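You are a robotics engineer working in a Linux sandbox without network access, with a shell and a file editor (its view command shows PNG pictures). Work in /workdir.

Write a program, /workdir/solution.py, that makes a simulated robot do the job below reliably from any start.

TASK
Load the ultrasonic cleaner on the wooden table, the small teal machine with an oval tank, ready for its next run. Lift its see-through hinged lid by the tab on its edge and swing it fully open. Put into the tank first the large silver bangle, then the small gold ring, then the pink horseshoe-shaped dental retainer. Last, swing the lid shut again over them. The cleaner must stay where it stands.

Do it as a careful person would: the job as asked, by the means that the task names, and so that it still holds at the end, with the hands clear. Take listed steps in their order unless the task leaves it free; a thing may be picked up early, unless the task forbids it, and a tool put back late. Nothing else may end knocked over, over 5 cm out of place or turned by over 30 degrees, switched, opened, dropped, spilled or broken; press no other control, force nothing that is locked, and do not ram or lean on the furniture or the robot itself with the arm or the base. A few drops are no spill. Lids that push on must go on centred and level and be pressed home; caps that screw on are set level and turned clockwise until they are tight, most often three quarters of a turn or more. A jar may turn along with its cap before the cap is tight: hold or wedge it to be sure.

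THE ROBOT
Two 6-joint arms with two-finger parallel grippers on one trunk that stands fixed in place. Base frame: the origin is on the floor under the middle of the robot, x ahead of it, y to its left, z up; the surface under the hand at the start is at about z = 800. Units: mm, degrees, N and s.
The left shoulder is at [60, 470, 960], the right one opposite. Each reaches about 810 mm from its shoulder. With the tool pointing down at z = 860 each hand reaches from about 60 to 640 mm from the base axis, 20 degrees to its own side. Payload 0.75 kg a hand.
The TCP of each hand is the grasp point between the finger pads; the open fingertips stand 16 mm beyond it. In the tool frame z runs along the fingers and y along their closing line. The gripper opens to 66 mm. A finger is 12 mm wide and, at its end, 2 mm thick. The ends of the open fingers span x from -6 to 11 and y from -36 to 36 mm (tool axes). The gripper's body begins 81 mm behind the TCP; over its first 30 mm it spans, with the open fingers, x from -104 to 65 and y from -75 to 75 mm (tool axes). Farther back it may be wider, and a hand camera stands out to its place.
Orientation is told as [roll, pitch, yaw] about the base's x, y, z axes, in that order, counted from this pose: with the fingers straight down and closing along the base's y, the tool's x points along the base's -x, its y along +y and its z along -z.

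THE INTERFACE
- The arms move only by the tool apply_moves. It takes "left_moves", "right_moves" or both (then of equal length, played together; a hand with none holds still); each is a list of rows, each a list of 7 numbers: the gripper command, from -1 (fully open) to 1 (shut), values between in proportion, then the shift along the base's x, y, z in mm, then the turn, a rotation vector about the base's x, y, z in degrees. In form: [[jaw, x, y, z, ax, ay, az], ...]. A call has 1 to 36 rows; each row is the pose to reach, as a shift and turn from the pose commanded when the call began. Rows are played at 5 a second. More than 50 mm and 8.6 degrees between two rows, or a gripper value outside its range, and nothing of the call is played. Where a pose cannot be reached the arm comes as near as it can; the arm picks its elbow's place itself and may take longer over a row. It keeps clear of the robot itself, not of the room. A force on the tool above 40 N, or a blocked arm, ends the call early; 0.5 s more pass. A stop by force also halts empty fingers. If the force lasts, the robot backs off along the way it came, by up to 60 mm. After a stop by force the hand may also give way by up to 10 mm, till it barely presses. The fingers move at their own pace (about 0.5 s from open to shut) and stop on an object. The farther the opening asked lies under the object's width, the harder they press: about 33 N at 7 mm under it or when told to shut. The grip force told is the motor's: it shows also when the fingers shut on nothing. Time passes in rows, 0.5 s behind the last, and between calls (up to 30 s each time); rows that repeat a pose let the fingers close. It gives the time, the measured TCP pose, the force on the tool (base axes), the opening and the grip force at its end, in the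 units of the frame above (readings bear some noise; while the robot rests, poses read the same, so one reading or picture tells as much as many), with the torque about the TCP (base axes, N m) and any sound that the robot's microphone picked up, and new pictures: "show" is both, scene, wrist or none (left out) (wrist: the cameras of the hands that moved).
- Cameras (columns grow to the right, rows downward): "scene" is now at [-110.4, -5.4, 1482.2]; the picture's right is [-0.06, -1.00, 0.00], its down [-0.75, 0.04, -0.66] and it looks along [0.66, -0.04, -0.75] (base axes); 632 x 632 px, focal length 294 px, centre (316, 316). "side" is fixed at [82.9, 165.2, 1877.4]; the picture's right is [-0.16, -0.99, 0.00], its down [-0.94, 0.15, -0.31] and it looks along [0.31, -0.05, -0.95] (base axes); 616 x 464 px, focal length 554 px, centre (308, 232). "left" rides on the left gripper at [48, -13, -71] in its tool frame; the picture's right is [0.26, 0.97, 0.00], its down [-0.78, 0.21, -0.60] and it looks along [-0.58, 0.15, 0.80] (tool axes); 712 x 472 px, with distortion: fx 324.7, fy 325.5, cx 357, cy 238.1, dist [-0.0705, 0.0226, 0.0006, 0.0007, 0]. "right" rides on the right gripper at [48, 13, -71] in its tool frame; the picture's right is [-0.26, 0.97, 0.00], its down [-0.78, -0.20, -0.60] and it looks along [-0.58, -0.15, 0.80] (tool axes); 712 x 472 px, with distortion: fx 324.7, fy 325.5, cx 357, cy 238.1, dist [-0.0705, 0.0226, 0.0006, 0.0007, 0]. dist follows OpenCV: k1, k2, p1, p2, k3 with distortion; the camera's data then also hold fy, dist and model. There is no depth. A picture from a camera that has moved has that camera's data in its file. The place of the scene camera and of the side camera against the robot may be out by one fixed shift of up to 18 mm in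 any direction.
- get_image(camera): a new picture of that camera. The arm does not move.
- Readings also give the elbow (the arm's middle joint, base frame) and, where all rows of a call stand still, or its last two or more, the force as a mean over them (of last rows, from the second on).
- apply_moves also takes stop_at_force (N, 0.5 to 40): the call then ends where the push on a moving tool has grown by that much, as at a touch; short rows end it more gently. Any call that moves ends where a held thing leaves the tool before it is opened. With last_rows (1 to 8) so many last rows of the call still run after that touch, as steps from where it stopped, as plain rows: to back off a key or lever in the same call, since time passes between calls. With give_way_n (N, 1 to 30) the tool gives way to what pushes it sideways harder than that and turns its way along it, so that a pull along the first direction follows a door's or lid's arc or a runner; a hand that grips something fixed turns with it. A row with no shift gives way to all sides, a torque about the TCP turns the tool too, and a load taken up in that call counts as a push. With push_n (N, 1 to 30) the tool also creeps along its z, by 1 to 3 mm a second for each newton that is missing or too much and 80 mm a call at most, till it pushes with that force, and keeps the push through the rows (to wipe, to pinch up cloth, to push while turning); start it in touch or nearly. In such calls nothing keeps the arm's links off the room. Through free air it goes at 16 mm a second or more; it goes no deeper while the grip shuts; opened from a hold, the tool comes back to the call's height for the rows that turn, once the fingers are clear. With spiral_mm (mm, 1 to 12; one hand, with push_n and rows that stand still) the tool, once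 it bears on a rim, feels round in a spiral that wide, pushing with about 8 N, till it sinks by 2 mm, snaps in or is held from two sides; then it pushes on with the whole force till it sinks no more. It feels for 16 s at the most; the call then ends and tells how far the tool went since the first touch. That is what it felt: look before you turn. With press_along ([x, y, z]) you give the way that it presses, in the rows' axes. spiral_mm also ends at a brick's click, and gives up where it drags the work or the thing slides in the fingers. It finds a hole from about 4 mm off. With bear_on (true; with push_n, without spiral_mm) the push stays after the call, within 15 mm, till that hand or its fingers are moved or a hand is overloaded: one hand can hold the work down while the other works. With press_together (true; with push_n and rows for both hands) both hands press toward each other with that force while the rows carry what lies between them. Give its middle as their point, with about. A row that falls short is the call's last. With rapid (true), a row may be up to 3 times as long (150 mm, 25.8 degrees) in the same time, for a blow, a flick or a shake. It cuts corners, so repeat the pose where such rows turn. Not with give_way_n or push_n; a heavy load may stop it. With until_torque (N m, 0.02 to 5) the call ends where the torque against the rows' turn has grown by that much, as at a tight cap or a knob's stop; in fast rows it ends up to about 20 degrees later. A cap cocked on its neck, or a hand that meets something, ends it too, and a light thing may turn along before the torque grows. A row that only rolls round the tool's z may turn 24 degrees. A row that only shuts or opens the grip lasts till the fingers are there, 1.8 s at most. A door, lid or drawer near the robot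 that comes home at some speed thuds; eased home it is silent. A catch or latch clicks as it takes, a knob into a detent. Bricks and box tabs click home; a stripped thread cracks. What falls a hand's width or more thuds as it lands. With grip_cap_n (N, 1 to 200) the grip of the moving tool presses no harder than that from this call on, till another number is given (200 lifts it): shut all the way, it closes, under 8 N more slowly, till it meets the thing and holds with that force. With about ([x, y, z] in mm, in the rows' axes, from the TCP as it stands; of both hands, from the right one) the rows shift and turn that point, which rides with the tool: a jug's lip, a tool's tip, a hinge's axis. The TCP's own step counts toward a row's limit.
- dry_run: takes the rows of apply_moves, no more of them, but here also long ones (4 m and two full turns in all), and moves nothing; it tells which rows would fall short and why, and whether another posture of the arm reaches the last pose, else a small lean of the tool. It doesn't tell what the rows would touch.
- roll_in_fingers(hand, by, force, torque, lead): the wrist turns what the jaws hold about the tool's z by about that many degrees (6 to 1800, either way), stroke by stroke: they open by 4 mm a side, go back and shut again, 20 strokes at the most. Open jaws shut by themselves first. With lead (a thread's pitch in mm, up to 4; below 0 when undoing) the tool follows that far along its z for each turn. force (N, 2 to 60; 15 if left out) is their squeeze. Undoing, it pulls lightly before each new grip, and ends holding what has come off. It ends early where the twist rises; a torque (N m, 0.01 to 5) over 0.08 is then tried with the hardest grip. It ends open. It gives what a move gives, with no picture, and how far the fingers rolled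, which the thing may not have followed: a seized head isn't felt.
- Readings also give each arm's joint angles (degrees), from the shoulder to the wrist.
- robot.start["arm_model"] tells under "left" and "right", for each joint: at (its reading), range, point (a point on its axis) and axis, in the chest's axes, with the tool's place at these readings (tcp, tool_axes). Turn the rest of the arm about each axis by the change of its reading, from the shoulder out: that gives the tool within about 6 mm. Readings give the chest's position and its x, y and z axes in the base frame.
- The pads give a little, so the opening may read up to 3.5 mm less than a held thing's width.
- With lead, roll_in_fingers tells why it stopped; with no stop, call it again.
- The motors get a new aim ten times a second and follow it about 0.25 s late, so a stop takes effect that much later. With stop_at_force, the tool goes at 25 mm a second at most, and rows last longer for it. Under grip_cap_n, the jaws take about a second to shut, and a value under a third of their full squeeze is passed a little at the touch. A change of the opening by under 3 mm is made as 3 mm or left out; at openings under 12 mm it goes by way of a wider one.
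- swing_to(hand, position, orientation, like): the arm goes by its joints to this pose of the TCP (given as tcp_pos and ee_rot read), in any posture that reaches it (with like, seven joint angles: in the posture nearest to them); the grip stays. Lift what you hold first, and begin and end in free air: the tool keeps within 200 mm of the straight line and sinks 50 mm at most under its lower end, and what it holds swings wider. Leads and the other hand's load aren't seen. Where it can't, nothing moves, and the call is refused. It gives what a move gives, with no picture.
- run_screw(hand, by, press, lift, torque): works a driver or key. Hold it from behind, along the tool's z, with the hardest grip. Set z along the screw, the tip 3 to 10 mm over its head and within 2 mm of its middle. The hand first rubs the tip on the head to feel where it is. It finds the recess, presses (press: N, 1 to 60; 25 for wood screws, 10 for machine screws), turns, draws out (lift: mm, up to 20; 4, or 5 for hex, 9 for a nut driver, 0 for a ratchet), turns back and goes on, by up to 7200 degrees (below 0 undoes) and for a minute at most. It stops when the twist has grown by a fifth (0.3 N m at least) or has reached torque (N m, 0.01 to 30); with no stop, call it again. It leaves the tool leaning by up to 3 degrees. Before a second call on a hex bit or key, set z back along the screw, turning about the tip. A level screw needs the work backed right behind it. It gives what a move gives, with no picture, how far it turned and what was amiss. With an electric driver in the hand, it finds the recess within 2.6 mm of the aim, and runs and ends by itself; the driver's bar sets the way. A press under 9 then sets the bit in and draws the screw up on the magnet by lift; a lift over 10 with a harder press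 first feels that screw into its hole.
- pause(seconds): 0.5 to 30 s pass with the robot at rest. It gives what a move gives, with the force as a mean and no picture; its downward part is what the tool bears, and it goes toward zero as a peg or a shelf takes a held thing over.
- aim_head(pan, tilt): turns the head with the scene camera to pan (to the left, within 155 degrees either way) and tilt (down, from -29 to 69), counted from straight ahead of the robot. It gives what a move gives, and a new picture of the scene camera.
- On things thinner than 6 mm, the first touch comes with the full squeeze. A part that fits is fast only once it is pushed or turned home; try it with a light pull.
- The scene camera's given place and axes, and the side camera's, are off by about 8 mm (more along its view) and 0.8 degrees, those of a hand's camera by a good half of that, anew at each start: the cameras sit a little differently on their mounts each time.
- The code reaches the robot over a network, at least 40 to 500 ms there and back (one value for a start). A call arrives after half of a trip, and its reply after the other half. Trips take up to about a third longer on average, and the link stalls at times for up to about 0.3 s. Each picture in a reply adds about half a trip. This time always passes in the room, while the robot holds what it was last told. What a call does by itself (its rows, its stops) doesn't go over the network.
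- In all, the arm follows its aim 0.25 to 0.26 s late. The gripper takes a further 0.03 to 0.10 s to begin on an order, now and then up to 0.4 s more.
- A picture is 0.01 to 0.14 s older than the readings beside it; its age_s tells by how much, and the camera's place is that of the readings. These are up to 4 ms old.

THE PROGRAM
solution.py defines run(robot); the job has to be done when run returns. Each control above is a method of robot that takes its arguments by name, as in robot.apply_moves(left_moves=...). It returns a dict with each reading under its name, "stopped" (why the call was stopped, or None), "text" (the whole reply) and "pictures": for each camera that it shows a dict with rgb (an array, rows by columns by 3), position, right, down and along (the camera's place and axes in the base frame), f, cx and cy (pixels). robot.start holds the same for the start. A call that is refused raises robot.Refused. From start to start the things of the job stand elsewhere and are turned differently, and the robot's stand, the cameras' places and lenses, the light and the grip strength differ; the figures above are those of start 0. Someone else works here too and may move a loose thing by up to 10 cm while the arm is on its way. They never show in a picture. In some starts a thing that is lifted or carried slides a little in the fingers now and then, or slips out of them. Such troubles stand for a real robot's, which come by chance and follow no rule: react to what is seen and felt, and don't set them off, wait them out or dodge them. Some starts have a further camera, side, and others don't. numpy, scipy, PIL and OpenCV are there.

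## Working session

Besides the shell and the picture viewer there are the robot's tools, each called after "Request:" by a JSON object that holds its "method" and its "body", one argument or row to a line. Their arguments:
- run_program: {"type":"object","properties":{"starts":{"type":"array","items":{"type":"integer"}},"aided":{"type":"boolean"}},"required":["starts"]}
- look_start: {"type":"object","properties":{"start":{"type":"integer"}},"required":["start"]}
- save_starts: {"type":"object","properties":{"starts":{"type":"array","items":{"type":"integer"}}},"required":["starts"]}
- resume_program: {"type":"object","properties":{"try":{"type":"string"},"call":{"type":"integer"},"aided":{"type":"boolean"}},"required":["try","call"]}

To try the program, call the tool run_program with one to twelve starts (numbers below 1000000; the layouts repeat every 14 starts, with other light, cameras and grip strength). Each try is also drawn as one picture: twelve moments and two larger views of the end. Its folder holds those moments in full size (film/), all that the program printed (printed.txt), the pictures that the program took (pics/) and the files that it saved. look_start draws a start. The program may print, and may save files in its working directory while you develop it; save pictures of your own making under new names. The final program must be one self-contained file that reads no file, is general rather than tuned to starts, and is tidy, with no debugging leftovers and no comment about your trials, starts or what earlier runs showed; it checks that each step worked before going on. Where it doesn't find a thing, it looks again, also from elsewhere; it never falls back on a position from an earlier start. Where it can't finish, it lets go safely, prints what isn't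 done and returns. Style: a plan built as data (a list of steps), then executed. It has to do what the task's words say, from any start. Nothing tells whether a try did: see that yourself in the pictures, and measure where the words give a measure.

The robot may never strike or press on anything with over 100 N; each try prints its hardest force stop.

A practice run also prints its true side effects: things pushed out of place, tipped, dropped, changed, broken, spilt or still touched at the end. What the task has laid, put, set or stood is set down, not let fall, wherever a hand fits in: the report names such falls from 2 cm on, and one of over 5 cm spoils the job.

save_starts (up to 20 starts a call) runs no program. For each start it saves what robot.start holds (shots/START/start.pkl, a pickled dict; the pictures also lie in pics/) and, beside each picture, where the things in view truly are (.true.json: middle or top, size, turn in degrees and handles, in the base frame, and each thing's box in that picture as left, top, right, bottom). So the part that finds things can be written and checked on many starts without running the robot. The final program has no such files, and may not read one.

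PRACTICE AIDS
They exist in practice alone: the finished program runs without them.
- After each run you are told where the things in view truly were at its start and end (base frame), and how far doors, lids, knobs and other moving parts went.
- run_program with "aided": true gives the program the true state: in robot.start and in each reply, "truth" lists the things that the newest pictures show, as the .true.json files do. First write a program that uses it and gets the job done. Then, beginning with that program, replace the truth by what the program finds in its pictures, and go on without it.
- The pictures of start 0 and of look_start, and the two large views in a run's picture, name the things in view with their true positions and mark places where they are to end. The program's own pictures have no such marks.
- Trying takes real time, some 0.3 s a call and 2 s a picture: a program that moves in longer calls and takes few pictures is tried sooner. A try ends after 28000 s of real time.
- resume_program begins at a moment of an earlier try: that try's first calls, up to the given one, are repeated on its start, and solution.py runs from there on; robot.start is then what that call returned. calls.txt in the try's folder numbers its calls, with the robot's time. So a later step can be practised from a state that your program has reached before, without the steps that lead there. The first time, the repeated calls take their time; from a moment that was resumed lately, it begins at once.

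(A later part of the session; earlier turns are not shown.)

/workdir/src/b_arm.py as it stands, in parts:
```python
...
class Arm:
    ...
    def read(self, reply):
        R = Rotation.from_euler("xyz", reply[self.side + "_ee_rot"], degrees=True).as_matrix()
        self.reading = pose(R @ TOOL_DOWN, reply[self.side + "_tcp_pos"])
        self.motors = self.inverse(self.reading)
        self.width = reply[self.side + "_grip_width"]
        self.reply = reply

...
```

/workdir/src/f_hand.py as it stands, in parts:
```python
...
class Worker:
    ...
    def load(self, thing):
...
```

```bash
cd /workdir && cat src/f_hand.py dev/dbg.py dev/e5.py dev/load.py dev/sub.py dev/cmp.py
```

```text
# ---------------------------------------------------------------- moving and looking

PARKED = np.array([0.0, -20, 90, 0, 105, 0])


class Worker:
    def __init__(self, robot):
        self.robot = robot
        self.arms = [Arm(robot, side) for side in ("left", "right")]
        self.scene = Scene(self.arms)
        self.random = np.random.default_rng(0)

    def outline(self, arm):
        points = [BODY_POINTS, finger_points(arm.opening)]
        return np.concatenate(points + ([] if arm.load is None else [arm.load]))

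    def travel(self, arm, goal):
        """Go to joint angles through free air, by way of a third posture where the direct way is not clear."""
        start, points = arm.joints, self.outline(arm)
        t = np.linspace(0, 1, 15)[:, None]

        def clearance(q):
            return self.scene.clearance(arm, q, points, floor=TABLE + 35)

        def way(via):
            return np.concatenate([start + (via - start) * t, via + (goal - via) * t[1:]])

        ends = clearance(np.array([start, goal]))
        needed = np.minimum(30, np.minimum(ends[0] - 2 + 1.5 * np.arange(29), ends[1] - 2 + 1.5 * np.arange(29)[::-1]))
        spread = self.random.normal(size=(400, 6)) * np.linspace(0, 1, 400)[:, None] * [15, 25, 25, 20, 25, 20]
        vias = np.clip((start + goal) / 2 + spread, JOINT_LOW, JOINT_HIGH)
        via = next((via for via in vias if (clearance(way(via)) >= needed).all()), None)
        if via is None:
            raise Trouble("no clear way for the %s arm" % arm.side)
        path = []
        for a, b in ((start, via), (via, goal)):
            n = int((np.abs(b - a) @ [11, 10, 8, 4, 4, 2]) / 55) + 1
            path += [a + (b - a) * k / n for k in range(1, n + 1)]
        if not arm.follow(path):
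            raise Trouble("the %s arm was stopped on its way" % arm.side)

    def park(self, arm):
        if np.abs(arm.joints - PARKED).max() > 8:
            self.travel(arm, PARKED)
            arm.anchor()

    def use(self, arm):
        """Make room for one arm by parking the other."""
        self.park(self.arms[1 - self.arms.index(arm)])

    def picture(self, arm):
        arm.play([arm.command], show="wrist")
        view = View(arm.reply["pictures"][arm.side])
        if arm.mount is None:
            told = inv(arm.reading) @ view.pose
            arm.mount, share = fit_mount([view], arm.width, told)
            print('mount', arm.side, share, arm.mount[:3, 3] - told[:3, 3], turn_vector(arm.mount[:3, :3] @ told[:3, :3].T))
        view.pose = arm.pose @ arm.mount
        hide_fingers(view, arm.mount, arm.width)
        note(self, arm)
        return view

    def go_look(self, arm, target, distance, unlike=()):
        """Take the hand's camera to where it looks down on a place, from another side than it has before."""
        sight = np.array([-0.3, -0.08 * arm.sign, 0.95])
        outward, points = heading(target - arm.shoulder), self.outline(arm)

        def joints(x):
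            R = tool_axes(outward + x[0], x[1], x[2])
            return arm.inverse(holding(R, target, [48, 13 * arm.sign, -71] + distance * sight)), R @ sight

        def cost(x):
            q, ray = joints(x)
            slant = np.degrees(np.arccos(-ray[:, 2]))
            total = strain(arm.room(q)) + squeeze(self.scene.clearance(arm, q, points, floor=TABLE + 35) - 15)
            total += 0.5 * np.abs(slant - 25) + 2 * short(50, slant) + 0.1 * np.abs(q[:, 3:] - [0, 70, 0]).sum(1)
            return total + sum(0.8 * short(norm(q - other, axis=1), 80) for other in unlike)

        x, _ = cheapest(cost, [(-70, 70), (-20, 55), (-150, 150)], self.random, 200, 3)
        goal = joints(x)[0]
        if arm.room(goal) < -1:
            raise Trouble("the %s hand cannot look there" % arm.side)
        self.travel(arm, goal)

    def sight_cleaner(self, arm):
        """Look at the cleaner from where the hand is, and correct the scene by it."""
        view, scene = self.picture(arm), self.scene
        guess = inv(view.pose) @ scene.cleaner
        seen = Sighting(view, guess, scene.lid, (6, 2, 4), (12, 8, 6, 4, 3, 3))
        if seen.share < 0.55:
            guess = aim_at_cleaner(view, guess, scene.lid)
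            again = Sighting(view, guess, scene.lid, (20, 6, 4), (24, 24, 16, 12, 8, 6, 4, 3, 3))
            seen = max(seen, again, key=lambda s: s.count)
        d = inv(inv(view.pose) @ scene.cleaner) @ seen.pose
        print('  sight', arm.side, 'share %.2f n %d lid %.1f %.2f' % (seen.share, seen.count, seen.angle, seen.lid_share), apply(d, CLEANER_MIDDLE) - CLEANER_MIDDLE, turn_vector(d[:3, :3]))
        if seen.share < 0.4:
            return None
        scene.take_sighting(arm, seen)
        return seen

    def plan_tab(self):
        """The arm and the tool's lean with which the tab is carried most easily."""
        options = [(*cheapest(lambda style: tab_cost(self.scene, arm, style), TAB_STYLES, self.random, 400), arm)
                   for arm in self.arms]
        style, cost, arm = min(options, key=lambda option: option[1])
        print('tab plan', arm.side, style, round(cost))
        if cost > TOO_DEAR:
            raise Trouble("the lid's tab is out of reach")
        return arm, style

    def plan_pick(self, thing, clutter):
        """The arm and the grasp, in the thing's frame, that suit both taking it and setting it down."""
        scene, place = self.scene, self.scene.lying[thing]
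        options = []
        for arm in self.arms:
            def cost(x):
                grasps = thing.grasp(*x[:3])
                style = x[3:] + np.outer([0, 1, 0, 0, 0, 0], x[2])
                total = pick_cost(scene, arm, thing, place @ grasps, clutter)
                near = total < 400
                total[~near] += 4000
                if near.any():
                    total[near] += set_cost(scene, arm, thing, inv(grasps[near]), style[:, near])
                return total

            ranges = [thing.grip_range, (-1, 1), (-45, 45), SET_STYLES[0], (-20, 20), *SET_STYLES[2:]]
            if norm((place[:3, 3] - arm.shoulder)[:2]) < 760:
                options.append((*cheapest(cost, ranges, self.random), arm))
        x, cost, arm = min(options, key=lambda option: option[1], default=(None, np.inf, None))
        print('pick plan', thing.name, arm.side, x, round(cost))
        if cost > 2 * TOO_DEAR:
            raise Trouble("the %s is out of reach" % thing.name)
        return arm, thing.grasp(*x[:3]), x[3:] + [0, x[2], 0, 0, 0, 0]

    def go(self, arm, target, step=10, within=1.5):
        if not arm.reach(target, step, within):
            raise Trouble("the %s hand did not get to its place" % arm.side)

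    def tab_angle(self, arm):
        """The lid's angle at which its tab would be where the pads are."""
        pad, tab = apply(inv(self.scene.cleaner) @ arm.pose, PAD_POINT) - HINGE, TAB_PINCH - HINGE
        return np.degrees(np.arctan2(pad[2], -pad[1]) - np.arctan2(tab[2], -tab[1]))

    def swing_lid(self, goal):
        scene = self.scene
        arm, style = self.plan_tab()

        def at_tab(back=0):
            return backed(tab_poses(scene, np.array([scene.lid]), *style)[0], back)

        def carry(angles):
            before = self.tab_angle(arm)
            arm.follow(arm.inverse(tab_poses(scene, angles, *style)), free=False)
            progress = self.tab_angle(arm) - before
            scene.lid += progress
            self.picture(arm)
            print('  swing %.1f %.1f' % (angles[-1], scene.lid), arm.width, arm.miss(at_tab()), arm.reply['stopped'], arm.reply[arm.side + '_wrist_force'], true_lid(arm))
            return abs(progress)

        self.use(arm)
        arm.grip(JAW_OPEN)
        self.travel(arm, arm.inverse(at_tab(45)))
        self.sight_cleaner(arm)
        self.go(arm, at_tab(18), within=2.5)
        self.sight_cleaner(arm)
        self.go(arm, at_tab(), step=6, within=1.2)
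        print('  at tab', arm.miss(at_tab()))
        width = arm.grip(0, rows=7, grip_cap_n=20)
        print('  tab', width, arm.miss(at_tab()))
        if abs(width - TAB_WIDTH) > 4:
            raise Trouble("the fingers did not close on the lid's tab")
        way = np.sign(goal - scene.lid)
        for angles in np.array_split(np.linspace(scene.lid, goal, int(abs(goal - scene.lid) / 2) + 4)[1:], 3):
            carry(angles)
        for more in np.arange(1.5, 10, 1.5):
            if (scene.lid - goal) * way > 0.5 or carry(np.array([goal + way * more])) < 0.3 and more > 2:
                break
        scene.loosen(2, lid=3)
        arm.grip(JAW_OPEN, rows=5)
        self.picture(arm); print('  opened', true_lid(arm), arm.miss(at_tab()))
        arm.follow(arm.line(backed(arm.pose, 45), 8))
        self.sight_cleaner(arm); print('  backed', true_lid(arm))
        self.go_look(arm, apply(scene.cleaner, CLEANER_MIDDLE + 0.3 * goal * UP), 280)
        self.sight_cleaner(arm)

    def touch_down(self, arm, grasp):
        """Lower the fingertips until the table stops them."""
        self.go(arm, raised(grasp, 4), step=6)
        for depth in np.arange(-1.0, 10, 2.5):
            arm.follow(arm.line(raised(grasp, -depth), 6), free=False)
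            print('   touch', depth, arm.miss(raised(grasp, -depth)), arm.reply[arm.side + '_wrist_force'])
            if arm.miss(raised(grasp, -depth))[2] < -2:
                return

    def pick(self, thing):
        scene = self.scene
        self.find(thing)
        clutter = np.concatenate([np.zeros((0, 3))] + [apply(T, o.wire) for o, T in scene.lying.items() if o is not thing])
        arm, grasp, style = self.plan_pick(thing, clutter)
        self.use(arm)
        arm.grip(thing.grip_width + PICK_PLAY)
        self.travel(arm, arm.inverse(backed(scene.lying[thing] @ grasp, 70)))
        self.look_at(arm, thing)
        self.go(arm, backed(scene.lying[thing] @ grasp, 25), within=2.5)
        self.look_at(arm, thing)
        self.touch_down(arm, scene.lying[thing] @ grasp)
        width = arm.grip(0, rows=7, grip_cap_n=18)
        del scene.lying[thing]
        arm.follow(arm.line(raised(arm.pose, 45), 8))
        print('  grip', width, arm.width, arm.reply['stopped'])
        self.picture(arm)
        arm.load = apply(inv(grasp), thing.underside)
        return arm, inv(grasp), style

    def load(self, thing):
        scene = self.scene
        arm, held, style = self.pick(thing)
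        T = set_poses(scene, arm, thing, held, *style)[0]
        self.travel(arm, arm.inverse(backed(scene.cleaner @ T, 100)))
        self.sight_cleaner(arm)
        self.go(arm, backed(scene.cleaner @ T, 60), within=2.5)
        self.sight_cleaner(arm)
        ok = arm.reach(raised(scene.cleaner @ T, 1), 7)
        print('  set', ok, arm.miss(scene.cleaner @ T), arm.width, apply(scene.cleaner @ T @ held, thing.wire.mean(0)))
        self.picture(arm)
        arm.grip(thing.grip_width + RELEASE_PLAY)
        arm.load = None
        scene.loaded[thing] = T @ held
        arm.follow(arm.line(backed(scene.cleaner @ T, 100), 8))
        self.sight_cleaner(arm)


import pickle
np.set_printoptions(precision=1,suppress=True,linewidth=200)
LOG=[]
def truth_pose(things):
    t={x['name']:x for x in things};l=t['ultrasonic cleaner lid']
    a=np.array(l['axis'],float);c=t['ultrasonic cleaner']
    return pose(about(2,c['yaw']),[*c['centre'][:2],800])
def overlay(view,T,angle,name):
    im=np.ascontiguousarray(cv2.resize(view.rgb.clip(0,255).astype(np.uint8)[...,::-1],None,fx=2,fy=2,interpolation=cv2.INTER_CUBIC))
    e=cleaner_edges(view,T,angle,3)
    if e is not None:
        place,part,edge,normal,w,shift=e
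        for p,n,s,ww in zip(edge,normal,shift,w):
            cv2.circle(im,tuple(np.round((p-n*s)*2+.5).astype(int).tolist()),1,(0,255,0) if ww>.15 and abs(s)<1.2 else (0,0,255),-1)
    cv2.imwrite(name,im)
def dump(): pickle.dump(LOG,open('log.pkl','wb'))
def truth_thing(things,thing):
    t={x['name']:x for x in things}.get(thing.name)
    if t is None: return None
    T=pose(about(2,t['yaw']),[*t['centre'][:2],TABLE])
    return T@pose(p=[0,-15,0]) if thing is RETAINER else T
def note(w,arm):
    r=arm.reply
    LOG.append(dict(pictures={arm.side:r['pictures'][arm.side]},truth=r.get('truth'),hand=arm.side,mount=arm.mount,tool=arm.pose,C=w.scene.cleaner,lid=w.scene.lid,width=arm.width,time=r['time_s'],tag=TAG[0],loaded={t.name:T for t,T in w.scene.loaded.items()},lying={t.name:T for t,T in w.scene.lying.items()},held=arm.load,motors=arm.motors))
TAG=['']
def dump(): pickle.dump(LOG,open('log.pkl','wb'));pickle.dump(LAG,open('lag.pkl','wb'))
def true_lid(arm):
    t={x['name']:x for x in arm.reply.get('truth') or []};c=t.get('ultrasonic cleaner',{})
    return t.get('ultrasonic cleaner lid',{}).get('now'),c.get('centre'),c.get('yaw'),c.get('tilt')
def look_at(self,arm,thing):
    TAG[0]='hover '+thing.name
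    self.picture(arm);T=truth_thing(arm.reply['truth'],thing)
    if T is not None:
        if norm((T-self.scene.lying[thing])[:2,3])>3: print('  MOVED',(T-self.scene.lying[thing])[:3,3])
        self.scene.lying[thing]=T
    TAG[0]=''
Worker.look_at=look_at
Worker.find=lambda self,thing:None
def run(robot):
    w=Worker(robot);sc=w.scene
    C0=truth_pose(robot.start['truth']);sc.set_cleaner(C0)
    for g in THINGS: sc.lying[g]=truth_thing(robot.start['truth'],g)
    try:
        for a in w.arms: a.anchor();w.park(a)
        for a in w.arms:
            w.use(a)
            w.go_look(a,apply(sc.cleaner,CLEANER_MIDDLE),260);w.sight_cleaner(a)
            w.go_look(a,apply(sc.cleaner,CLEANER_MIDDLE),240,[a.joints]);w.sight_cleaner(a)
            TAG[0]='survey'
            for p,o in(([560,-210*a.sign,800],66),([390,-210*a.sign,800],12)):
                a.grip(o);w.go_look(a,np.array(p),320);w.picture(a)
            TAG[0]=''
        w.swing_lid(100)
        for g in THINGS: w.load(g)
        w.swing_lid(0)
        for a in w.arms: w.park(a)
    except Trouble as e: print('TROUBLE',e,[a.reply['stopped'] for a in w.arms])
    finally: dump()
import glob,json,time,sys
for f in sorted(glob.glob('src/*.py'))+['dev/dbg.py']:exec(open(f).read())
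def big(view,k=2,gamma=1):
    return np.ascontiguousarray(cv2.resize((255*(view.rgb.clip(0,255)/255)**gamma).astype(np.uint8)[...,::-1],None,fx=k,fy=k,interpolation=cv2.INTER_CUBIC))
def dots(im,px,k=2,c=(0,255,0),r=1):
    for p in px: cv2.circle(im,tuple(np.round(np.clip(p,-1e4,1e4)*k+(k-1)/2).astype(int).tolist()),r,c,-1)
def sub(f,*pairs):
    s=open(f).read()
    for a,b in zip(pairs[::2],pairs[1::2]):
        assert a in s,(f,a)
        s=s.replace(a,b)
    open(f,'w').write(s)
def between(f,a,b,new):
    s=open(f).read();i=s.index(a);j=s.index(b,i) if b else len(s)
    open(f,'w').write(s[:i]+new+s[j:])
exec(open('dev/load.py').read())
for r in sys.argv[1:]:
    L=pickle.load(open(f'runs/{r}/log.pkl','rb'));print(r)
    for i,d in enumerate(L):
        t={x['name']:x for x in d['truth'] or []};c=t.get('ultrasonic cleaner');l=t.get('ultrasonic cleaner lid')
        print(i,d['hand'][0],d['tag'][:12],d['time'],'est',apply(d['C'],[0,0,55]),'%.1f'%heading(d['C'][:3,0]),'tilt %.1f'%np.degrees(np.arccos(d['C'][2,2])),'lid %.1f'%d['lid'],'| true',c and (c['centre'],c['yaw'],c['tilt']),l and l['now'])
```

Request:
{"method": "run_program", "body": {
  "starts": [0,6,12],
  "aided": true
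}}

```text
start 0: the program ran to its end; ended at 289 s after 150 calls; force stops 0; side effects: gold ring was let fall 2 cm into its place; picture: runs/009_start0/film.png
truly, at the start (base frame, mm): ultrasonic cleaner lid middle [425.0, -16.0, 915.0], turned to -0.0 degrees (shut 0.0, open 100.0); silver bangle middle [385.0, -262.0, 803.0], turned 166.0 degrees; ultrasonic cleaner middle [417.0, -25.0, 856.0], turned -42.0 degrees; gold ring middle [564.0, -267.0, 802.0], turned 71.0 degrees; dental retainer middle [491.0, 175.0, 805.0], turned 33.0 degrees; ultrasonic start button middle [407.0, -103.0, 859.0], slid to -0.0 (shut 0.0, open 4.0)
truly, at the end (base frame, mm): ultrasonic cleaner lid middle [478.0, 42.0, 979.0], turned to 99.6 degrees (shut 0.0, open 100.0); silver bangle middle [448.0, -34.0, 864.0], turned 125.0 degrees; ultrasonic cleaner middle [417.0, -25.0, 856.0], turned -42.0 degrees; gold ring middle [533.0, -230.0, 802.0], turned 168.0 degrees; dental retainer middle [414.0, 12.0, 866.0], turned -128.0 degrees; ultrasonic start button middle [407.0, -104.0, 860.0], slid to -0.0 (shut 0.0, open 4.0); ultrasonic cleaner cord middle [572.0, -71.0, 806.0]; ultrasonic cleaner plug middle [662.0, -83.0, 818.0], turned -10.0 degrees
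truly, parts that move: ultrasonic cleaner lid turns from 0 (shut) to 100 (open) degrees: -0 at the start, -0 to 100 on the way, 99.6 at the end; ultrasonic start button slides from 0 (shut) to 4 (open) mm: -0 at the start, -0 to -0 on the way, -0 at the end
-42.0, 0)
  swing 67.9 66.6 31.7 [-0.1 -1.8  1. ] None [-13.9, -15.5, -5.3] (65.8, [417.0, -25.0, 855.0], -42.0, 0)
  swing 100.0 99.3 31.7 [ 0.6 -1.5  1.4] None [-15.1, -15.9, -3.4] (98.1, [417.0, -25.0, 855.0], -42.0, 0)
  swing 101.5 100.9 31.7 [ 0.3 -1.4  1.2] None [-18.8, -21.6, -7.3] (99.7, [417.0, -25.0, 855.0], -42.0, 0)
  opened (100.0, [417.0, -25.0, 856.0], -42.0, 0) [ 0.3 -1.2  2.6]
  sight right share 0.66 n 166 lid 102.6 0.66 [-0.3 -3.5  0. ] [-0.3 -0.1 -0.2]
  backed (99.5, [417.0, -26.0, 856.0], -42.0, 0)
  sight right share 0.81 n 339 lid 101.4 0.79 [ 2.6  1.5 -1. ] [-1.5 -0.1 -0.4]
pick plan silver bangle right [344.5   0.8 -14.1 161.5   1.9   3.5  30.3  -1.3   1.1] 32
   touch -1.0 [ 0.4 -0.2  0.3] [-6.0, -4.7, 4.1]
   touch 1.5 [ 0.8  0.1 -0.8] [-1.2, 0.4, 11.0]
   touch 4.0 [ 0.4  0.1 -3.3] [-4.8, -2.9, 18.9]
  grip 7.0 7.0 None
  sight right share 0.69 n 192 lid 99.8 1.00 [-0.9 -0.5 -2.3] [-0.7 -0.9  0.1]
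  sight right share 0.65 n 164 lid 100.4 0.95 [-0.1  0.2  0.1] [-0.4 -0.8 -0. ]
  set True [ 0.4  0.2 -0.8] 7.0 [450.5 -28.2 867.6]
  sight right share 0.69 n 197 lid 99.7 0.97 [-0.1 -0.1 -0.8] [-0.4 -0.2 -0. ]
pick plan gold ring right [ 306.5    0.6   -3.1 -154.9   -2.7    2.6   28.6    2.7    5.1] 47
   touch -1.0 [-0.6 -0.2 -1.5] [3.4, 1.4, 5.8]
   touch 1.5 [-0.5  0.3 -3. ] [-0.5, 0.6, 8.9]
  grip 21.3 0.0 stopped in row 6 (right hand): the held thing left the tool; the commanded pose is now the measured one
  sight right share 0.88 n 179 lid 99.8 0.00 [0.3 1.9 2.1] [-0.2 -1.1  0.4]
  sight right share 0.82 n 142 lid 99.8 0.00 [-1.  -0.8  0.1] [-0.4 -0.7  0.2]
  set True [-0.4  0.3 -0.6] 0.0 [453.6 -23.6 869.3]
  sight right share 0.65 n 164 lid 99.8 0.00 [-0.   0.6  0.3] [-0.4 -0.2  0.2]
pick plan dental retainer left [102.6  -0.6  -9.1 -34.8   4.7  17.3 -25.6  11.8   0.8] 49
   touch -1.0 [-1.9  0.4 -0.2] [-16.4, 10.0, 1.5]
   touch 1.5 [-2.7  0.5 -2.3] [13.9, -7.2, 12.4]
  grip 10.1 9.9 None
  sight left share 0.81 n 258 lid 98.8 0.94 [-0.9  1.9 -2.6] [-1.5  1.7  0.5]
  sight left share 0.69 n 249 lid 98.3 0.95 [0.  0.4 0.2] [-0.9  0.8  0.2]
  set True [-0.1 -0.6 -0.4] 9.9 [420.5  17.6 871.7]
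  sight left share 0.77 n 255 lid 98.8 0.87 [ 0.1  0.5 -0.5] [-0.4  0.4  0.3]
tab plan right [30.3 40.3  0.9 -0. ] 35
  sight right share 0.64 n 164 lid 102.0 0.64 [-0.1 -1.1  2.8] [-0.2  0.3  0. ]
  sight right share 0.65 n 172 lid 101.9 0.65 [ 1.  -1.5  0.8] [-0.4 -0.1  0. ]
TROUBLE the right hand did not get to its place [None, None]

start 6: the program ran to its end; ended at 95 s after 38 calls; force stops 0; side effects: none; picture: runs/009_start6/film.png
truly, at the start (base frame, mm): ultrasonic cleaner lid middle [496.0, 64.0, 915.0], turned to -0.0 degrees (shut 0.0, open 100.0); silver bangle middle [531.0, -194.0, 803.0], turned -53.0 degrees; ultrasonic cleaner middle [497.0, 51.0, 856.0], turned -1.0 degrees; gold ring middle [442.0, -73.0, 802.0], turned -171.0 degrees; dental retainer middle [573.0, 205.0, 805.0], turned -53.0 degrees; ultrasonic start button middle [540.0, -15.0, 861.0], slid to -0.0 (shut 0.0, open 4.0); ultrasonic cleaner cord middle [565.0, 90.0, 809.0]
truly, at the end (base frame, mm): ultrasonic cleaner lid middle [496.0, 64.0, 915.0], turned to -0.0 degrees (shut 0.0, open 100.0); silver bangle middle [531.0, -194.0, 803.0], turned -53.0 degrees; ultrasonic cleaner middle [497.0, 51.0, 856.0], turned -1.0 degrees; gold ring middle [442.0, -73.0, 802.0], turned -171.0 degrees; dental retainer middle [573.0, 205.0, 805.0], turned -53.0 degrees; ultrasonic start button middle [540.0, -15.0, 861.0], slid to -0.0 (shut 0.0, open 4.0); ultrasonic cleaner cord middle [565.0, 90.0, 809.0]; ultrasonic cleaner plug middle [614.0, 150.0, 821.0], turned -4.0 degrees
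truly, parts that move: ultrasonic cleaner lid turns from 0 (shut) to 100 (open) degrees: -0 at the start, -0 to -0 on the way, -0 at the end; ultrasonic start button slides from 0 (shut) to 4 (open) mm: -0 at the start, -0 to -0 on the way, -0 at the end
mount left 0.981042654028436 [ 2.8 -5.1  4. ] [-0.1 -0.3  0.1]
  sight left share 0.88 n 286 lid 0.1 0.89 [ 1.1  4.3 -3.2] [ 2.5 -1.1 -2.9]
  sight left share 0.80 n 297 lid 0.1 0.71 [0.1 0.  0.2] [ 0.  -0.2 -0.1]
mount right 0.9888547387453589 [-1.  -1.5 -1.6] [0.1 0.  0.4]
  sight right share 0.83 n 310 lid 0.7 0.84 [-3.9  1.1 -2.9] [0.1 1.1 3.7]
  sight right share 0.87 n 329 lid -0.2 0.79 [ 0.5 -1.7  1.4] [-0.4  0.5 -0.2]
tab plan left [-28.3 -74.9   0.6  -0. ] 26
  sight left share 0.87 n 367 lid -1.3 0.81 [-0.8  0.2  1.3] [ 0.2 -0.4 -0. ]
TROUBLE the left hand did not get to its place [None, None]

start 12: the program ran to its end; ended at 360 s after 178 calls; force stops 0; side effects: none; picture: runs/009_start12/film.png
truly, at the start (base frame, mm): ultrasonic cleaner lid middle [379.0, 17.0, 914.0], turned to -0.0 degrees (shut 0.0, open 100.0); silver bangle middle [379.0, -221.0, 803.0], turned 179.0 degrees; ultrasonic cleaner middle [366.0, 15.0, 855.0], turned -84.0 degrees; gold ring middle [523.0, -162.0, 802.0], turned -33.0 degrees; dental retainer middle [410.0, 182.0, 805.0], turned -34.0 degrees; ultrasonic start button middle [307.0, -37.0, 859.0], slid to -0.0 (shut 0.0, open 4.0)
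truly, at the end (base frame, mm): ultrasonic cleaner lid middle [376.0, 24.0, 914.0], turned to -0.0 degrees (shut 0.0, open 100.0); silver bangle middle [382.0, 50.0, 863.0], turned 112.0 degrees; ultrasonic cleaner middle [363.0, 24.0, 855.0], turned -90.0 degrees; gold ring middle [386.0, 53.0, 862.0], turned -139.0 degrees; dental retainer middle [373.0, -4.0, 865.0], turned -169.0 degrees
truly, parts that move: ultrasonic cleaner lid turns from 0 (shut) to 100 (open) degrees: -0 at the start, -0 to 100 on the way, -0 at the end; ultrasonic start button slides from 0 (shut) to 4 (open) mm: -0 at the start, -0 to -0 on the way, -0 at the end
ch 4.0 [-2.7 -1.6 -3.2] [5.8, 2.8, 11.1]
  grip 6.7 6.7 None
  sight right share 0.71 n 121 lid 99.3 0.00 [-0.3 -0.5 -1.6] [ 0.6 -0.5 -0.4]
  sight right share 0.84 n 148 lid 99.3 0.00 [-0.1 -0.6  0.8] [0.9 0.7 0.1]
  set True [ 0.1  0.4 -2. ] 6.5 [377.7  47.3 865.8]
  sight right share 0.75 n 131 lid 99.4 0.00 [ 1.3  0.5 -0.7] [-1.5  1.2 -0.7]
pick plan gold ring right [224.1   1.    5.1 122.9 -13.6  -8.5 -30.5   8.4   1.8] 42
   touch -1.0 [-0.2  0.1  0.1] [13.0, 10.3, 8.9]
   touch 1.5 [-0.6  0.  -2.4] [11.7, 7.4, 13.0]
  grip 22.0 22.0 None
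  sight right share 0.90 n 163 lid 99.3 0.00 [-0.6 -0.5  0.5] [-0.2 -0.7  0.8]
  sight right share 0.77 n 89 lid 99.3 0.00 [ 0.4 -0.1 -0. ] [ 0.5  1.3 -0.1]
  set True [0.3 0.2 0.2] 22.0 [381.3  48.7 866.2]
  sight right share 0.92 n 181 lid 99.4 0.00 [ 1.2  0.  -0.2] [-0.1  1.2 -0.2]
pick plan dental retainer left [  95.1   -0.8   12.9 -119.6  -13.7   13.8   26.5   -7.6    0.8] 48
   touch -1.0 [ 0.3  1.4 -0.9] [-5.1, 5.3, 6.5]
   touch 1.5 [-1.2  1.9 -2. ] [-3.1, 2.8, 4.1]
   touch 4.0 [-1.   0.7 -3.3] [5.2, -4.4, 11.0]
  grip 10.6 10.6 None
  sight left share 0.91 n 115 lid 99.4 0.00 [-0.6 -1.7 -0.1] [-0.3  0.5 -0.6]
  sight left share 0.92 n 93 lid 99.3 0.00 [ 0.8  0.4 -0.2] [-0.9  0.3 -0.9]
  set True [-0.2 -0.2 -0.3] 10.6 [370.3 -10.8 873.8]
  sight left share 0.90 n 125 lid 99.2 0.00 [-0.1  0.2  0.4] [0.1 0.  0.1]
tab plan left [28.7 36.9 -1.  -0. ] 34
  sight left share 0.73 n 304 lid 99.0 0.49 [-0.   0.5 -0.1] [-0.3 -0.1  0.3]
  sight left share 0.69 n 298 lid 99.0 0.37 [-0.1  0.2 -0. ] [-0.3 -0.1  0.1]
  at tab [-0.8 -0.1 -0.7]
  tab 31.5 [-2.4 -0.6  3.9]
  swing 64.8 65.1 31.7 [-3.7 -1.4  1.5] None [14.0, -27.5, 5.7] (64.4, [366.0, 16.0, 856.0], -85.0, 1)
  swing 32.4 38.2 0.0 [-0.7  0.9 -3.2] None [3.9, -10.1, 4.9] (35.3, [366.0, 16.0, 855.0], -85.0, 0)
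  swing 0.0 5.4 0.0 [ 0.2  2.8 -2.1] None [0.9, -3.3, 6.4] (2.1, [366.0, 16.0, 855.0], -85.0, 0)
  swing -1.5 4.0 0.0 [-0.3  2.8 -1.6] None [0.1, -3.6, 6.1] (0.5, [366.0, 16.0, 855.0], -85.0, 0)
  swing -3.0 3.5 0.0 [-0.8  3.1 -1.5] None [-2.0, -4.7, 11.2] (-0.0, [366.0, 16.0, 855.0], -85.0, 0)
  swing -4.5 3.5 0.0 [-0.9  3.2 -1.5] None [-1.0, -9.4, 15.4] (-0.0, [366.0, 16.0, 855.0], -85.0, 0)
  opened (-0.0, [363.0, 24.0, 855.0], -90.0, 0) [ 1.5  8.8 -2.9]
  sight left share 0.92 n 360 lid -0.9 0.85 [-8.1 -3.9  0.7] [ 0.1 -0.2 -5.2]
  backed (-0.0, [363.0, 24.0, 855.0], -90.0, 0)
  sight left share 0.95 n 330 lid -0.4 0.96 [1.9 2.  0.3] [ 0.7 -0.4 -0. ]
```

```bash
cd /workdir && cat runs/009_start0/printed.txt | head -30; cat runs/009_start12/printed.txt | head -30; tail -5 runs/009_start6/calls.txt | cut -c1-700; tail -6 runs/009_start0/calls.txt | cut -c1-700
```

```text
mount left 0.9890710382513661 [ 5.7 -2.8 -5. ] [-0.3 -0.1  0.3]
  sight left share 0.55 n 165 lid 3.7 0.63 [  1.  -10.3  -4.3] [ 0.3 -1.9 -0.9]
  sight left share 0.83 n 318 lid 0.0 0.84 [1.6 3.6 7.6] [-3.  -0.1  2.3]
mount right 0.9386712976404139 [ 7.7 -0.2 -4. ] [-0.1  0.4  0.3]
  sight right share 0.86 n 345 lid -0.4 0.84 [ 22.8 -10.   -1.3] [-3.9 -1.3  2.9]
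  sight right share 0.88 n 323 lid 0.4 0.82 [-0.2  0.  -1.2] [0.  0.3 0.2]
tab plan right [31.4 39.8  0.2  0. ] 35
  sight right share 0.70 n 308 lid -0.4 0.55 [-2.4  0.7  2.9] [0.3 1.3 0.8]
  sight right share 0.69 n 329 lid -0.3 0.61 [-0.4 -0.2  0. ] [0.1 0.4 0.1]
  at tab [-0.3 -0.2 -0. ]
  tab 31.7 [-0.4 -0.7 -0.4]
  swing 34.0 30.9 31.7 [-1.  -0.9  0.1] None [-11.2, -11.1, -3.4] (30.9, [417.0, -25.0, 856.0], -42.0, 0)
  swing 67.9 66.6 31.7 [-0.1 -1.8  1. ] None [-13.9, -15.5, -5.3] (65.8, [417.0, -25.0, 855.0], -42.0, 0)
  swing 100.0 99.3 31.7 [ 0.6 -1.5  1.4] None [-15.1, -15.9, -3.4] (98.1, [417.0, -25.0, 855.0], -42.0, 0)
  swing 101.5 100.9 31.7 [ 0.3 -1.4  1.2] None [-18.8, -21.6, -7.3] (99.7, [417.0, -25.0, 855.0], -42.0, 0)
  opened (100.0, [417.0, -25.0, 856.0], -42.0, 0) [ 0.3 -1.2  2.6]
  sight right share 0.66 n 166 lid 102.6 0.66 [-0.3 -3.5  0. ] [-0.3 -0.1 -0.2]
  backed (99.5, [417.0, -26.0, 856.0], -42.0, 0)
  sight right share 0.81 n 339 lid 101.4 0.79 [ 2.6  1.5 -1. ] [-1.5 -0.1 -0.4]
pick plan silver bangle right [344.5   0.8 -14.1 161.5   1.9   3.5  30.3  -1.3   1.1] 32
   touch -1.0 [ 0.4 -0.2  0.3] [-6.0, -4.7, 4.1]
   touch 1.5 [ 0.8  0.1 -0.8] [-1.2, 0.4, 11.0]
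   touch 4.0 [ 0.4  0.1 -3.3] [-4.8, -2.9, 18.9]
  grip 7.0 7.0 None
  sight right share 0.69 n 192 lid 99.8 1.00 [-0.9 -0.5 -2.3] [-0.7 -0.9  0.1]
  sight right share 0.65 n 164 lid 100.4 0.95 [-0.1  0.2  0.1] [-0.4 -0.8 -0. ]
  set True [ 0.4  0.2 -0.8] 7.0 [450.5 -28.2 867.6]
  sight right share 0.69 n 197 lid 99.7 0.97 [-0.1 -0.1 -0.8] [-0.4 -0.2 -0. ]
pick plan gold ring right [ 306.5    0.6   -3.1 -154.9   -2.7    2.6   28.6    2.7    5.1] 47
   touch -1.0 [-0.6 -0.2 -1.5] [3.4, 1.4, 5.8]
mount left 0.9758723946504815 [  0.7  -2.3 -14.6] [ 0.1  0.  -0. ]
  sight left share 0.94 n 360 lid -0.4 0.93 [ 7.2 -0.6  2.7] [ 0.1 -1.3  2.6]
  sight left share 0.88 n 323 lid -0.1 0.84 [-1.7 -0.9 -0.2] [-0.5 -0.3 -0.1]
mount right 0.99726754046501 [ 5.1 -2.5 -3.6] [ 0.3  0.1 -0.1]
  sight right share 0.92 n 355 lid -0.2 0.93 [-2.2  0.9  0.5] [-1.4  1.4 -3.8]
  sight right share 0.90 n 354 lid -0.3 0.82 [-0.2 -0.5 -0.2] [-0.3 -0.1 -0.2]
tab plan left [41.8 38.  -0.4  0. ] 34
  sight left share 0.79 n 373 lid -0.5 0.63 [-0.5 -2.8 -0.8] [-0.1 -0.3 -0.2]
  sight left share 0.73 n 370 lid -0.3 0.59 [-0.2  0.1  0. ] [ 0.3 -0.   0.2]
  at tab [ 0.4 -0.4  0.9]
  tab 31.7 [-0.  -0.3  2.9]
  swing 34.0 32.1 31.4 [ 0.3 -0.8  2.5] None [-0.6, -0.2, -10.5] (32.5, [366.0, 15.0, 855.0], -84.0, 0)
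  swing 67.9 67.5 31.5 [ 0.4 -0.7  3.4] None [-10.3, 23.3, -8.3] (68.1, [366.0, 15.0, 855.0], -83.0, 0)
  swing 100.0 99.5 31.7 [1.6 1.1 3.3] None [-18.1, 27.4, -9.1] (99.9, [366.0, 15.0, 856.0], -83.0, 0)
  swing 101.5 100.8 31.7 [0.9 2.6 2.4] None [-10.2, 8.6, -0.6] (100.0, [368.0, 16.0, 856.0], -85.0, 1)
  opened (98.7, [367.0, 17.0, 855.0], -85.0, 0) [-3.4 -0.   1.4]
  sight left share 0.71 n 313 lid 98.8 0.42 [-2.   1.3  0.3] [-0.7 -0.  -1.2]
  backed (98.7, [367.0, 17.0, 855.0], -85.0, 0)
  sight left share 0.83 n 307 lid 99.7 0.88 [ 2.7  1.2 -0. ] [ 0.3 -0.4  0.1]
pick plan silver bangle right [158.   -0.5  -9.9 132.1  -0.   -0.1 -30.    4.8   2.5] 27
   touch -1.0 [-0.1 -0.  -0.4] [2.0, 0.2, 6.0]
   touch 1.5 [-1.8 -0.8 -1. ] [-9.5, -6.0, 3.0]
   touch 4.0 [-2.7 -1.6 -3.2] [5.8, 2.8, 11.1]
  grip 6.7 6.7 None
  sight right share 0.71 n 121 lid 99.3 0.00 [-0.3 -0.5 -1.6] [ 0.6 -0.5 -0.4]
  sight right share 0.84 n 148 lid 99.3 0.00 [-0.1 -0.6  0.8] [0.9 0.7 0.1]
  set True [ 0.1  0.4 -2. ] 6.5 [377.7  47.3 865.8]
  sight right share 0.75 n 131 lid 99.4 0.00 [ 1.3  0.5 -0.7] [-1.5  1.2 -0.7]
pick plan gold ring right [224.1   1.    5.1 122.9 -13.6  -8.5 -30.5   8.4   1.8] 42
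   touch -1.0 [-0.2  0.1  0.1] [13.0, 10.3, 8.9]
34 88.7 s apply_moves
35 90.9 s apply_moves
36 91.9 s apply_moves
37 93.5 s apply_moves
38 94.5 s apply_moves
145 284.1 s apply_moves
146 284.9 s apply_moves
147 286.4 s apply_moves
148 287.1 s apply_moves
149 287.9 s apply_moves
150 288.7 s apply_moves
```

View /workdir/runs/009_start6/film.png

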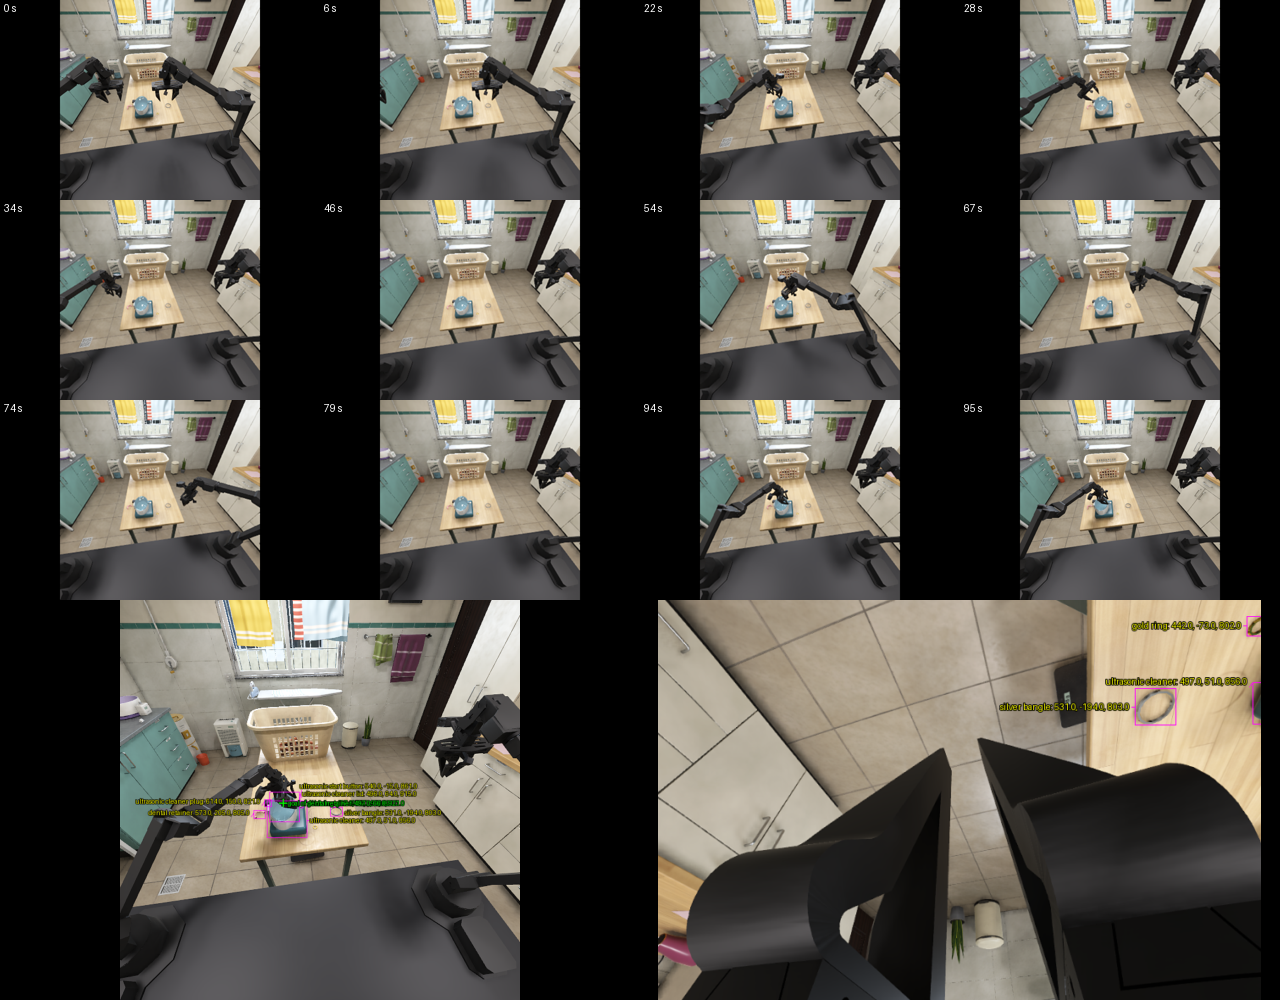

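View /workdir/runs/009_start0/film.png

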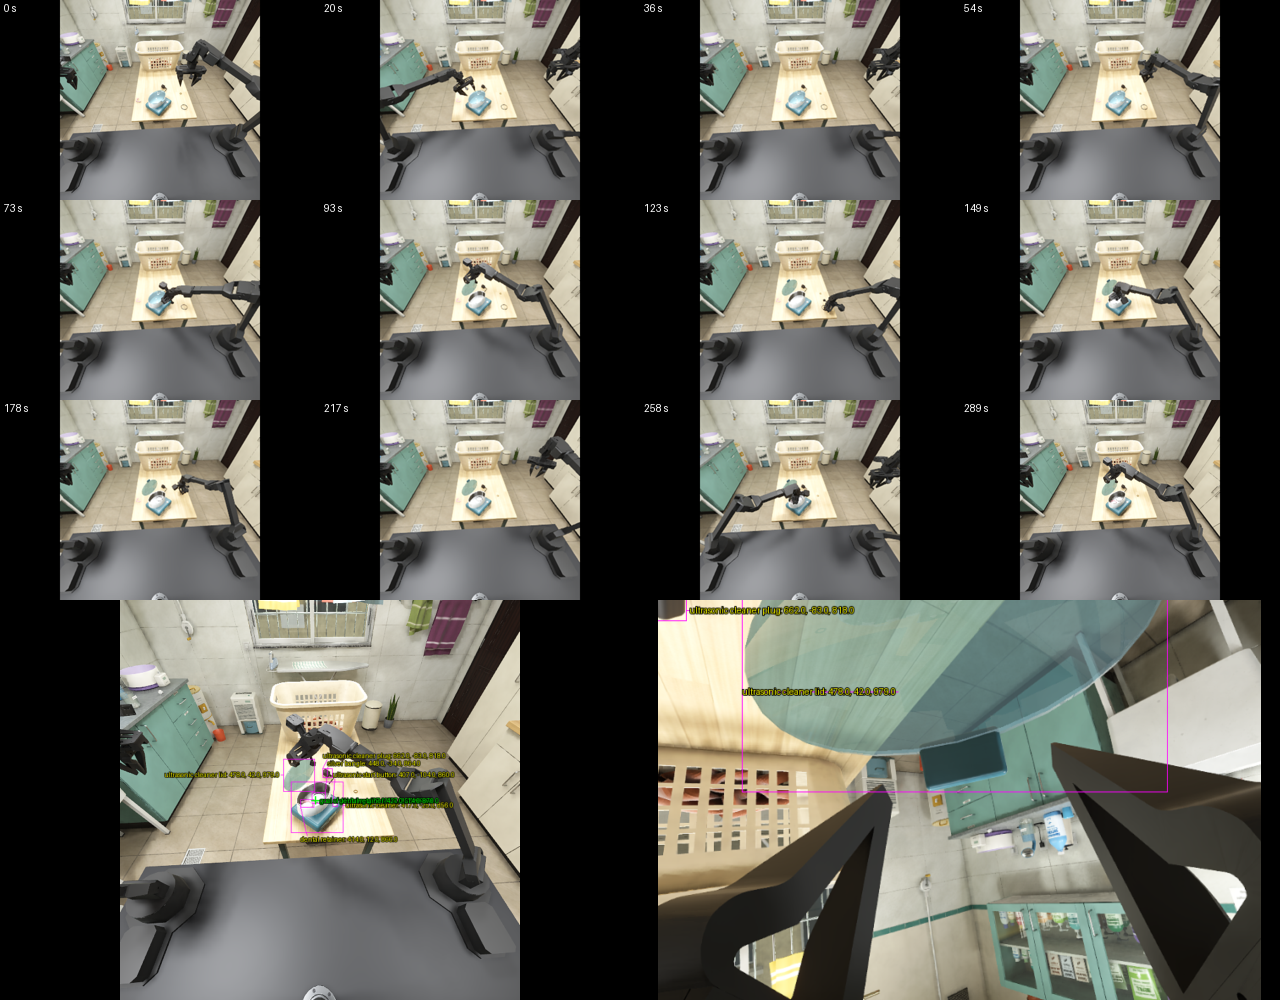

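```bash
cd /workdir && cat > dev/lagshow.py <<'E'
exec(open('dev/load.py').read())
np.set_printoptions(precision=2,suppress=True,linewidth=220)
L=pickle.load(open(f'runs/{sys.argv[1]}/lag.pkl','rb'))
for s,b,m,c,w,lag in L[-int(sys.argv[2]):]:
    print(s[0],'mot',m,'moved',m-b,'\n   behind',m-c,'way',w,'pred',lag[:,0]-w*lag[:,1], 'fr',lag[:,1])
E
OMP_NUM_THREADS=1 python3 dev/lagshow.py 009_start6 7; echo; OMP_NUM_THREADS=1 python3 dev/lagshow.py 009_start0 8
```

```text
r mot [48.17 35.27 48.47  8.69 70.49 79.14] moved [ -2.78  -4.65  12.56   9.83 -15.31  75.31] 
   behind [ 0.19  2.62  0.19 -0.01  0.31 -0.25] way [-1. -1.  1.  1. -1.  1.] pred [ 0.24  2.07  0.06 -0.55  0.22 -0.07] fr [0.25 1.01 0.55 0.3  0.35 0.25]
r mot [26.83 18.3  72.09  3.03 81.15  0.95] moved [-21.32 -16.88  23.49  -5.64  10.81 -78.27] 
   behind [ 0.3   2.28  0.23 -0.06 -0.52  0.61] way [-1. -1.  1. -1.  1. -1.] pred [ 0.19  2.62  0.19  0.55 -0.39  0.26] fr [0.25 1.13 0.54 0.28 0.35 0.25]
r mot [ 35.31  -9.93 107.7    6.16  73.13  -1.78] moved [  8.58 -28.17  35.56   3.27  -8.26  -2.27] 
   behind [-0.11  1.95 -0.43 -0.22  0.46  0.08] way [ 1. -1.  1.  1. -1. -1.] pred [-0.2   2.29  0.23 -0.61  0.18  0.61] fr [0.25 1.13 0.54 0.28 0.35 0.25]
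r mot [ -0.05 -20.73  90.19   0.81 105.55  -0.73] moved [-35.39 -10.71 -17.66  -5.35  32.49   1.03] 
   behind [ 0.69  1.33  0.66 -0.04 -0.03  0.26] way [-1. -1. -1. -1.  1.  1.] pred [ 0.38  1.95  0.65  0.31 -0.26 -0.43] fr [0.25 1.13 0.54 0.27 0.36 0.25]
l mot [ 39.28  50.81  34.63  20.16  79.29 123.92] moved [ 39.62  71.68 -54.8   20.89 -26.63 125.16] 
   behind [-0.19  0.68  0.07 -0.46  0.54 -0.18] way [ 1.  1. -1.  1. -1.  1.] pred [-0.13 -1.15  1.15 -0.13  0.17 -0.35] fr [0.25 1.18 0.51 0.29 0.31 0.24]
l mot [ 40.47  51.47  36.4   20.51  76.19 123.66] moved [ 1.18  0.63  1.83  0.35 -3.12 -0.29] 
   behind [-0.1   0.64  0.16 -0.24  0.17  0.12] way [ 1.  1.  1.  1. -1. -1.] pred [-0.19  0.68 -0.95 -0.46  0.54  0.3 ] fr [0.25 1.15 0.51 0.29 0.31 0.24]
l mot [ 40.2   51.7   35.61  20.    77.12 123.98] moved [-0.26  0.24 -0.79 -0.51  0.93  0.33] 
   behind [ 0.2   1.35  0.64 -0.01  0.22 -0.1 ] way [-1.   0.6 -1.  -1.   1.   1. ] pred [ 0.37  1.11  0.33  0.28 -0.33 -0.24] fr [0.25 1.15 0.17 0.29 0.31 0.19]

l mot [ 59.5   45.3   36.47 -14.02  92.84 -32.62] moved [  3.12  -2.69 -13.09   0.3   15.94  -2.14] 
   behind [-0.25  0.39  0.74  0.17 -0.18 -0.06] way [ 1.    1.   -1.    0.05  1.   -1.  ] pred [-0.31  0.29  0.82  0.18 -0.34  0.15] fr [0.21 1.27 0.49 0.21 0.32 0.26]
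l mot [ -0.8  -21.72  90.38   3.72 104.36  -1.56] moved [-60.33 -67.26  54.49  17.75  11.19  31.11] 
   behind [ 0.04  1.49 -0.24  0.11 -0.05 -0.49] way [-1. -1.  1. -1.  1.  1.] pred [ 0.17  2.92 -0.23  0.41 -0.19 -0.57] fr [0.21 1.27 0.49 0.21 0.31 0.26]
r mot [50.4  34.65 46.48 -3.69 62.63  4.52] moved [ 49.89  61.64 -55.61  -0.02 -37.71   2.57] 
   behind [-0.1   0.27  0.89 -0.01  0.24  0.12] way [ 1.  1. -1. -1. -1.  1.] pred [ 1.6   0.06 -2.69 -1.54  2.2   1.32] fr [0.19 1.21 0.3  0.15 0.18 0.18]
r mot [51.82 39.6  37.39 -4.77 64.86  5.35] moved [ 1.4   4.84 -8.97 -1.07  2.21  0.81] 
   behind [-0.19  0.27  0.91  0.24  0.02 -0.29] way [ 1.  1. -1. -1.  1.  1.] pred [-0.1   0.27  0.89 -0.01 -0.11  0.12] fr [0.19 1.21 0.3  0.15 0.18 0.18]
r mot [51.88 43.54 32.93 -5.44 65.35  5.87] moved [ 0.02  3.92 -4.4  -0.53  0.54  0.43] 
   behind [ 0.   -0.06  1.7  -0.12 -0.29 -0.05] way [ 0.13  1.   -1.   -1.    1.    1.  ] pred [-0.02  0.27  0.91  0.22  0.01 -0.25] fr [0.19 1.21 0.3  0.15 0.18 0.18]
r mot [51.9  43.96 31.86 -5.13 65.57  5.95] moved [ 0.02  0.41 -1.06  0.31  0.22  0.08] 
   behind [ 0.26  0.1   1.27 -0.37 -0.31  0.53] way [-1.  1. -1.  1.  1. -1.] pred [ 0.2   0.01  1.54 -0.34 -0.23  0.26] fr [0.19 1.21 0.3  0.15 0.18 0.18]
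r mot [51.79 43.94 31.66 -5.03 66.28  5.71] moved [-0.11 -0.02 -0.2   0.1   0.71 -0.24] 
   behind [ 0.2   2.55  0.31 -0.2   0.35  0.46] way [-1.  -1.   1.   0.6  1.  -1. ] pred [ 0.25  2.48  0.78 -0.3  -0.28  0.43] fr [0.19 1.21 0.3  0.15 0.18 0.2 ]
r mot [51.75 43.91 31.5  -4.85 65.95  5.38] moved [-0.03 -0.03 -0.16  0.18 -0.33 -0.33] 
   behind [-0.25  2.56 -0.1   0.2   0.64  0.03] way [ 1.  -1.   1.  -1.  -1.  -0.6] pred [-0.16  2.52  0.53 -0.06  0.35  0.36] fr [0.19 1.22 0.34 0.15 0.18 0.2 ]
```

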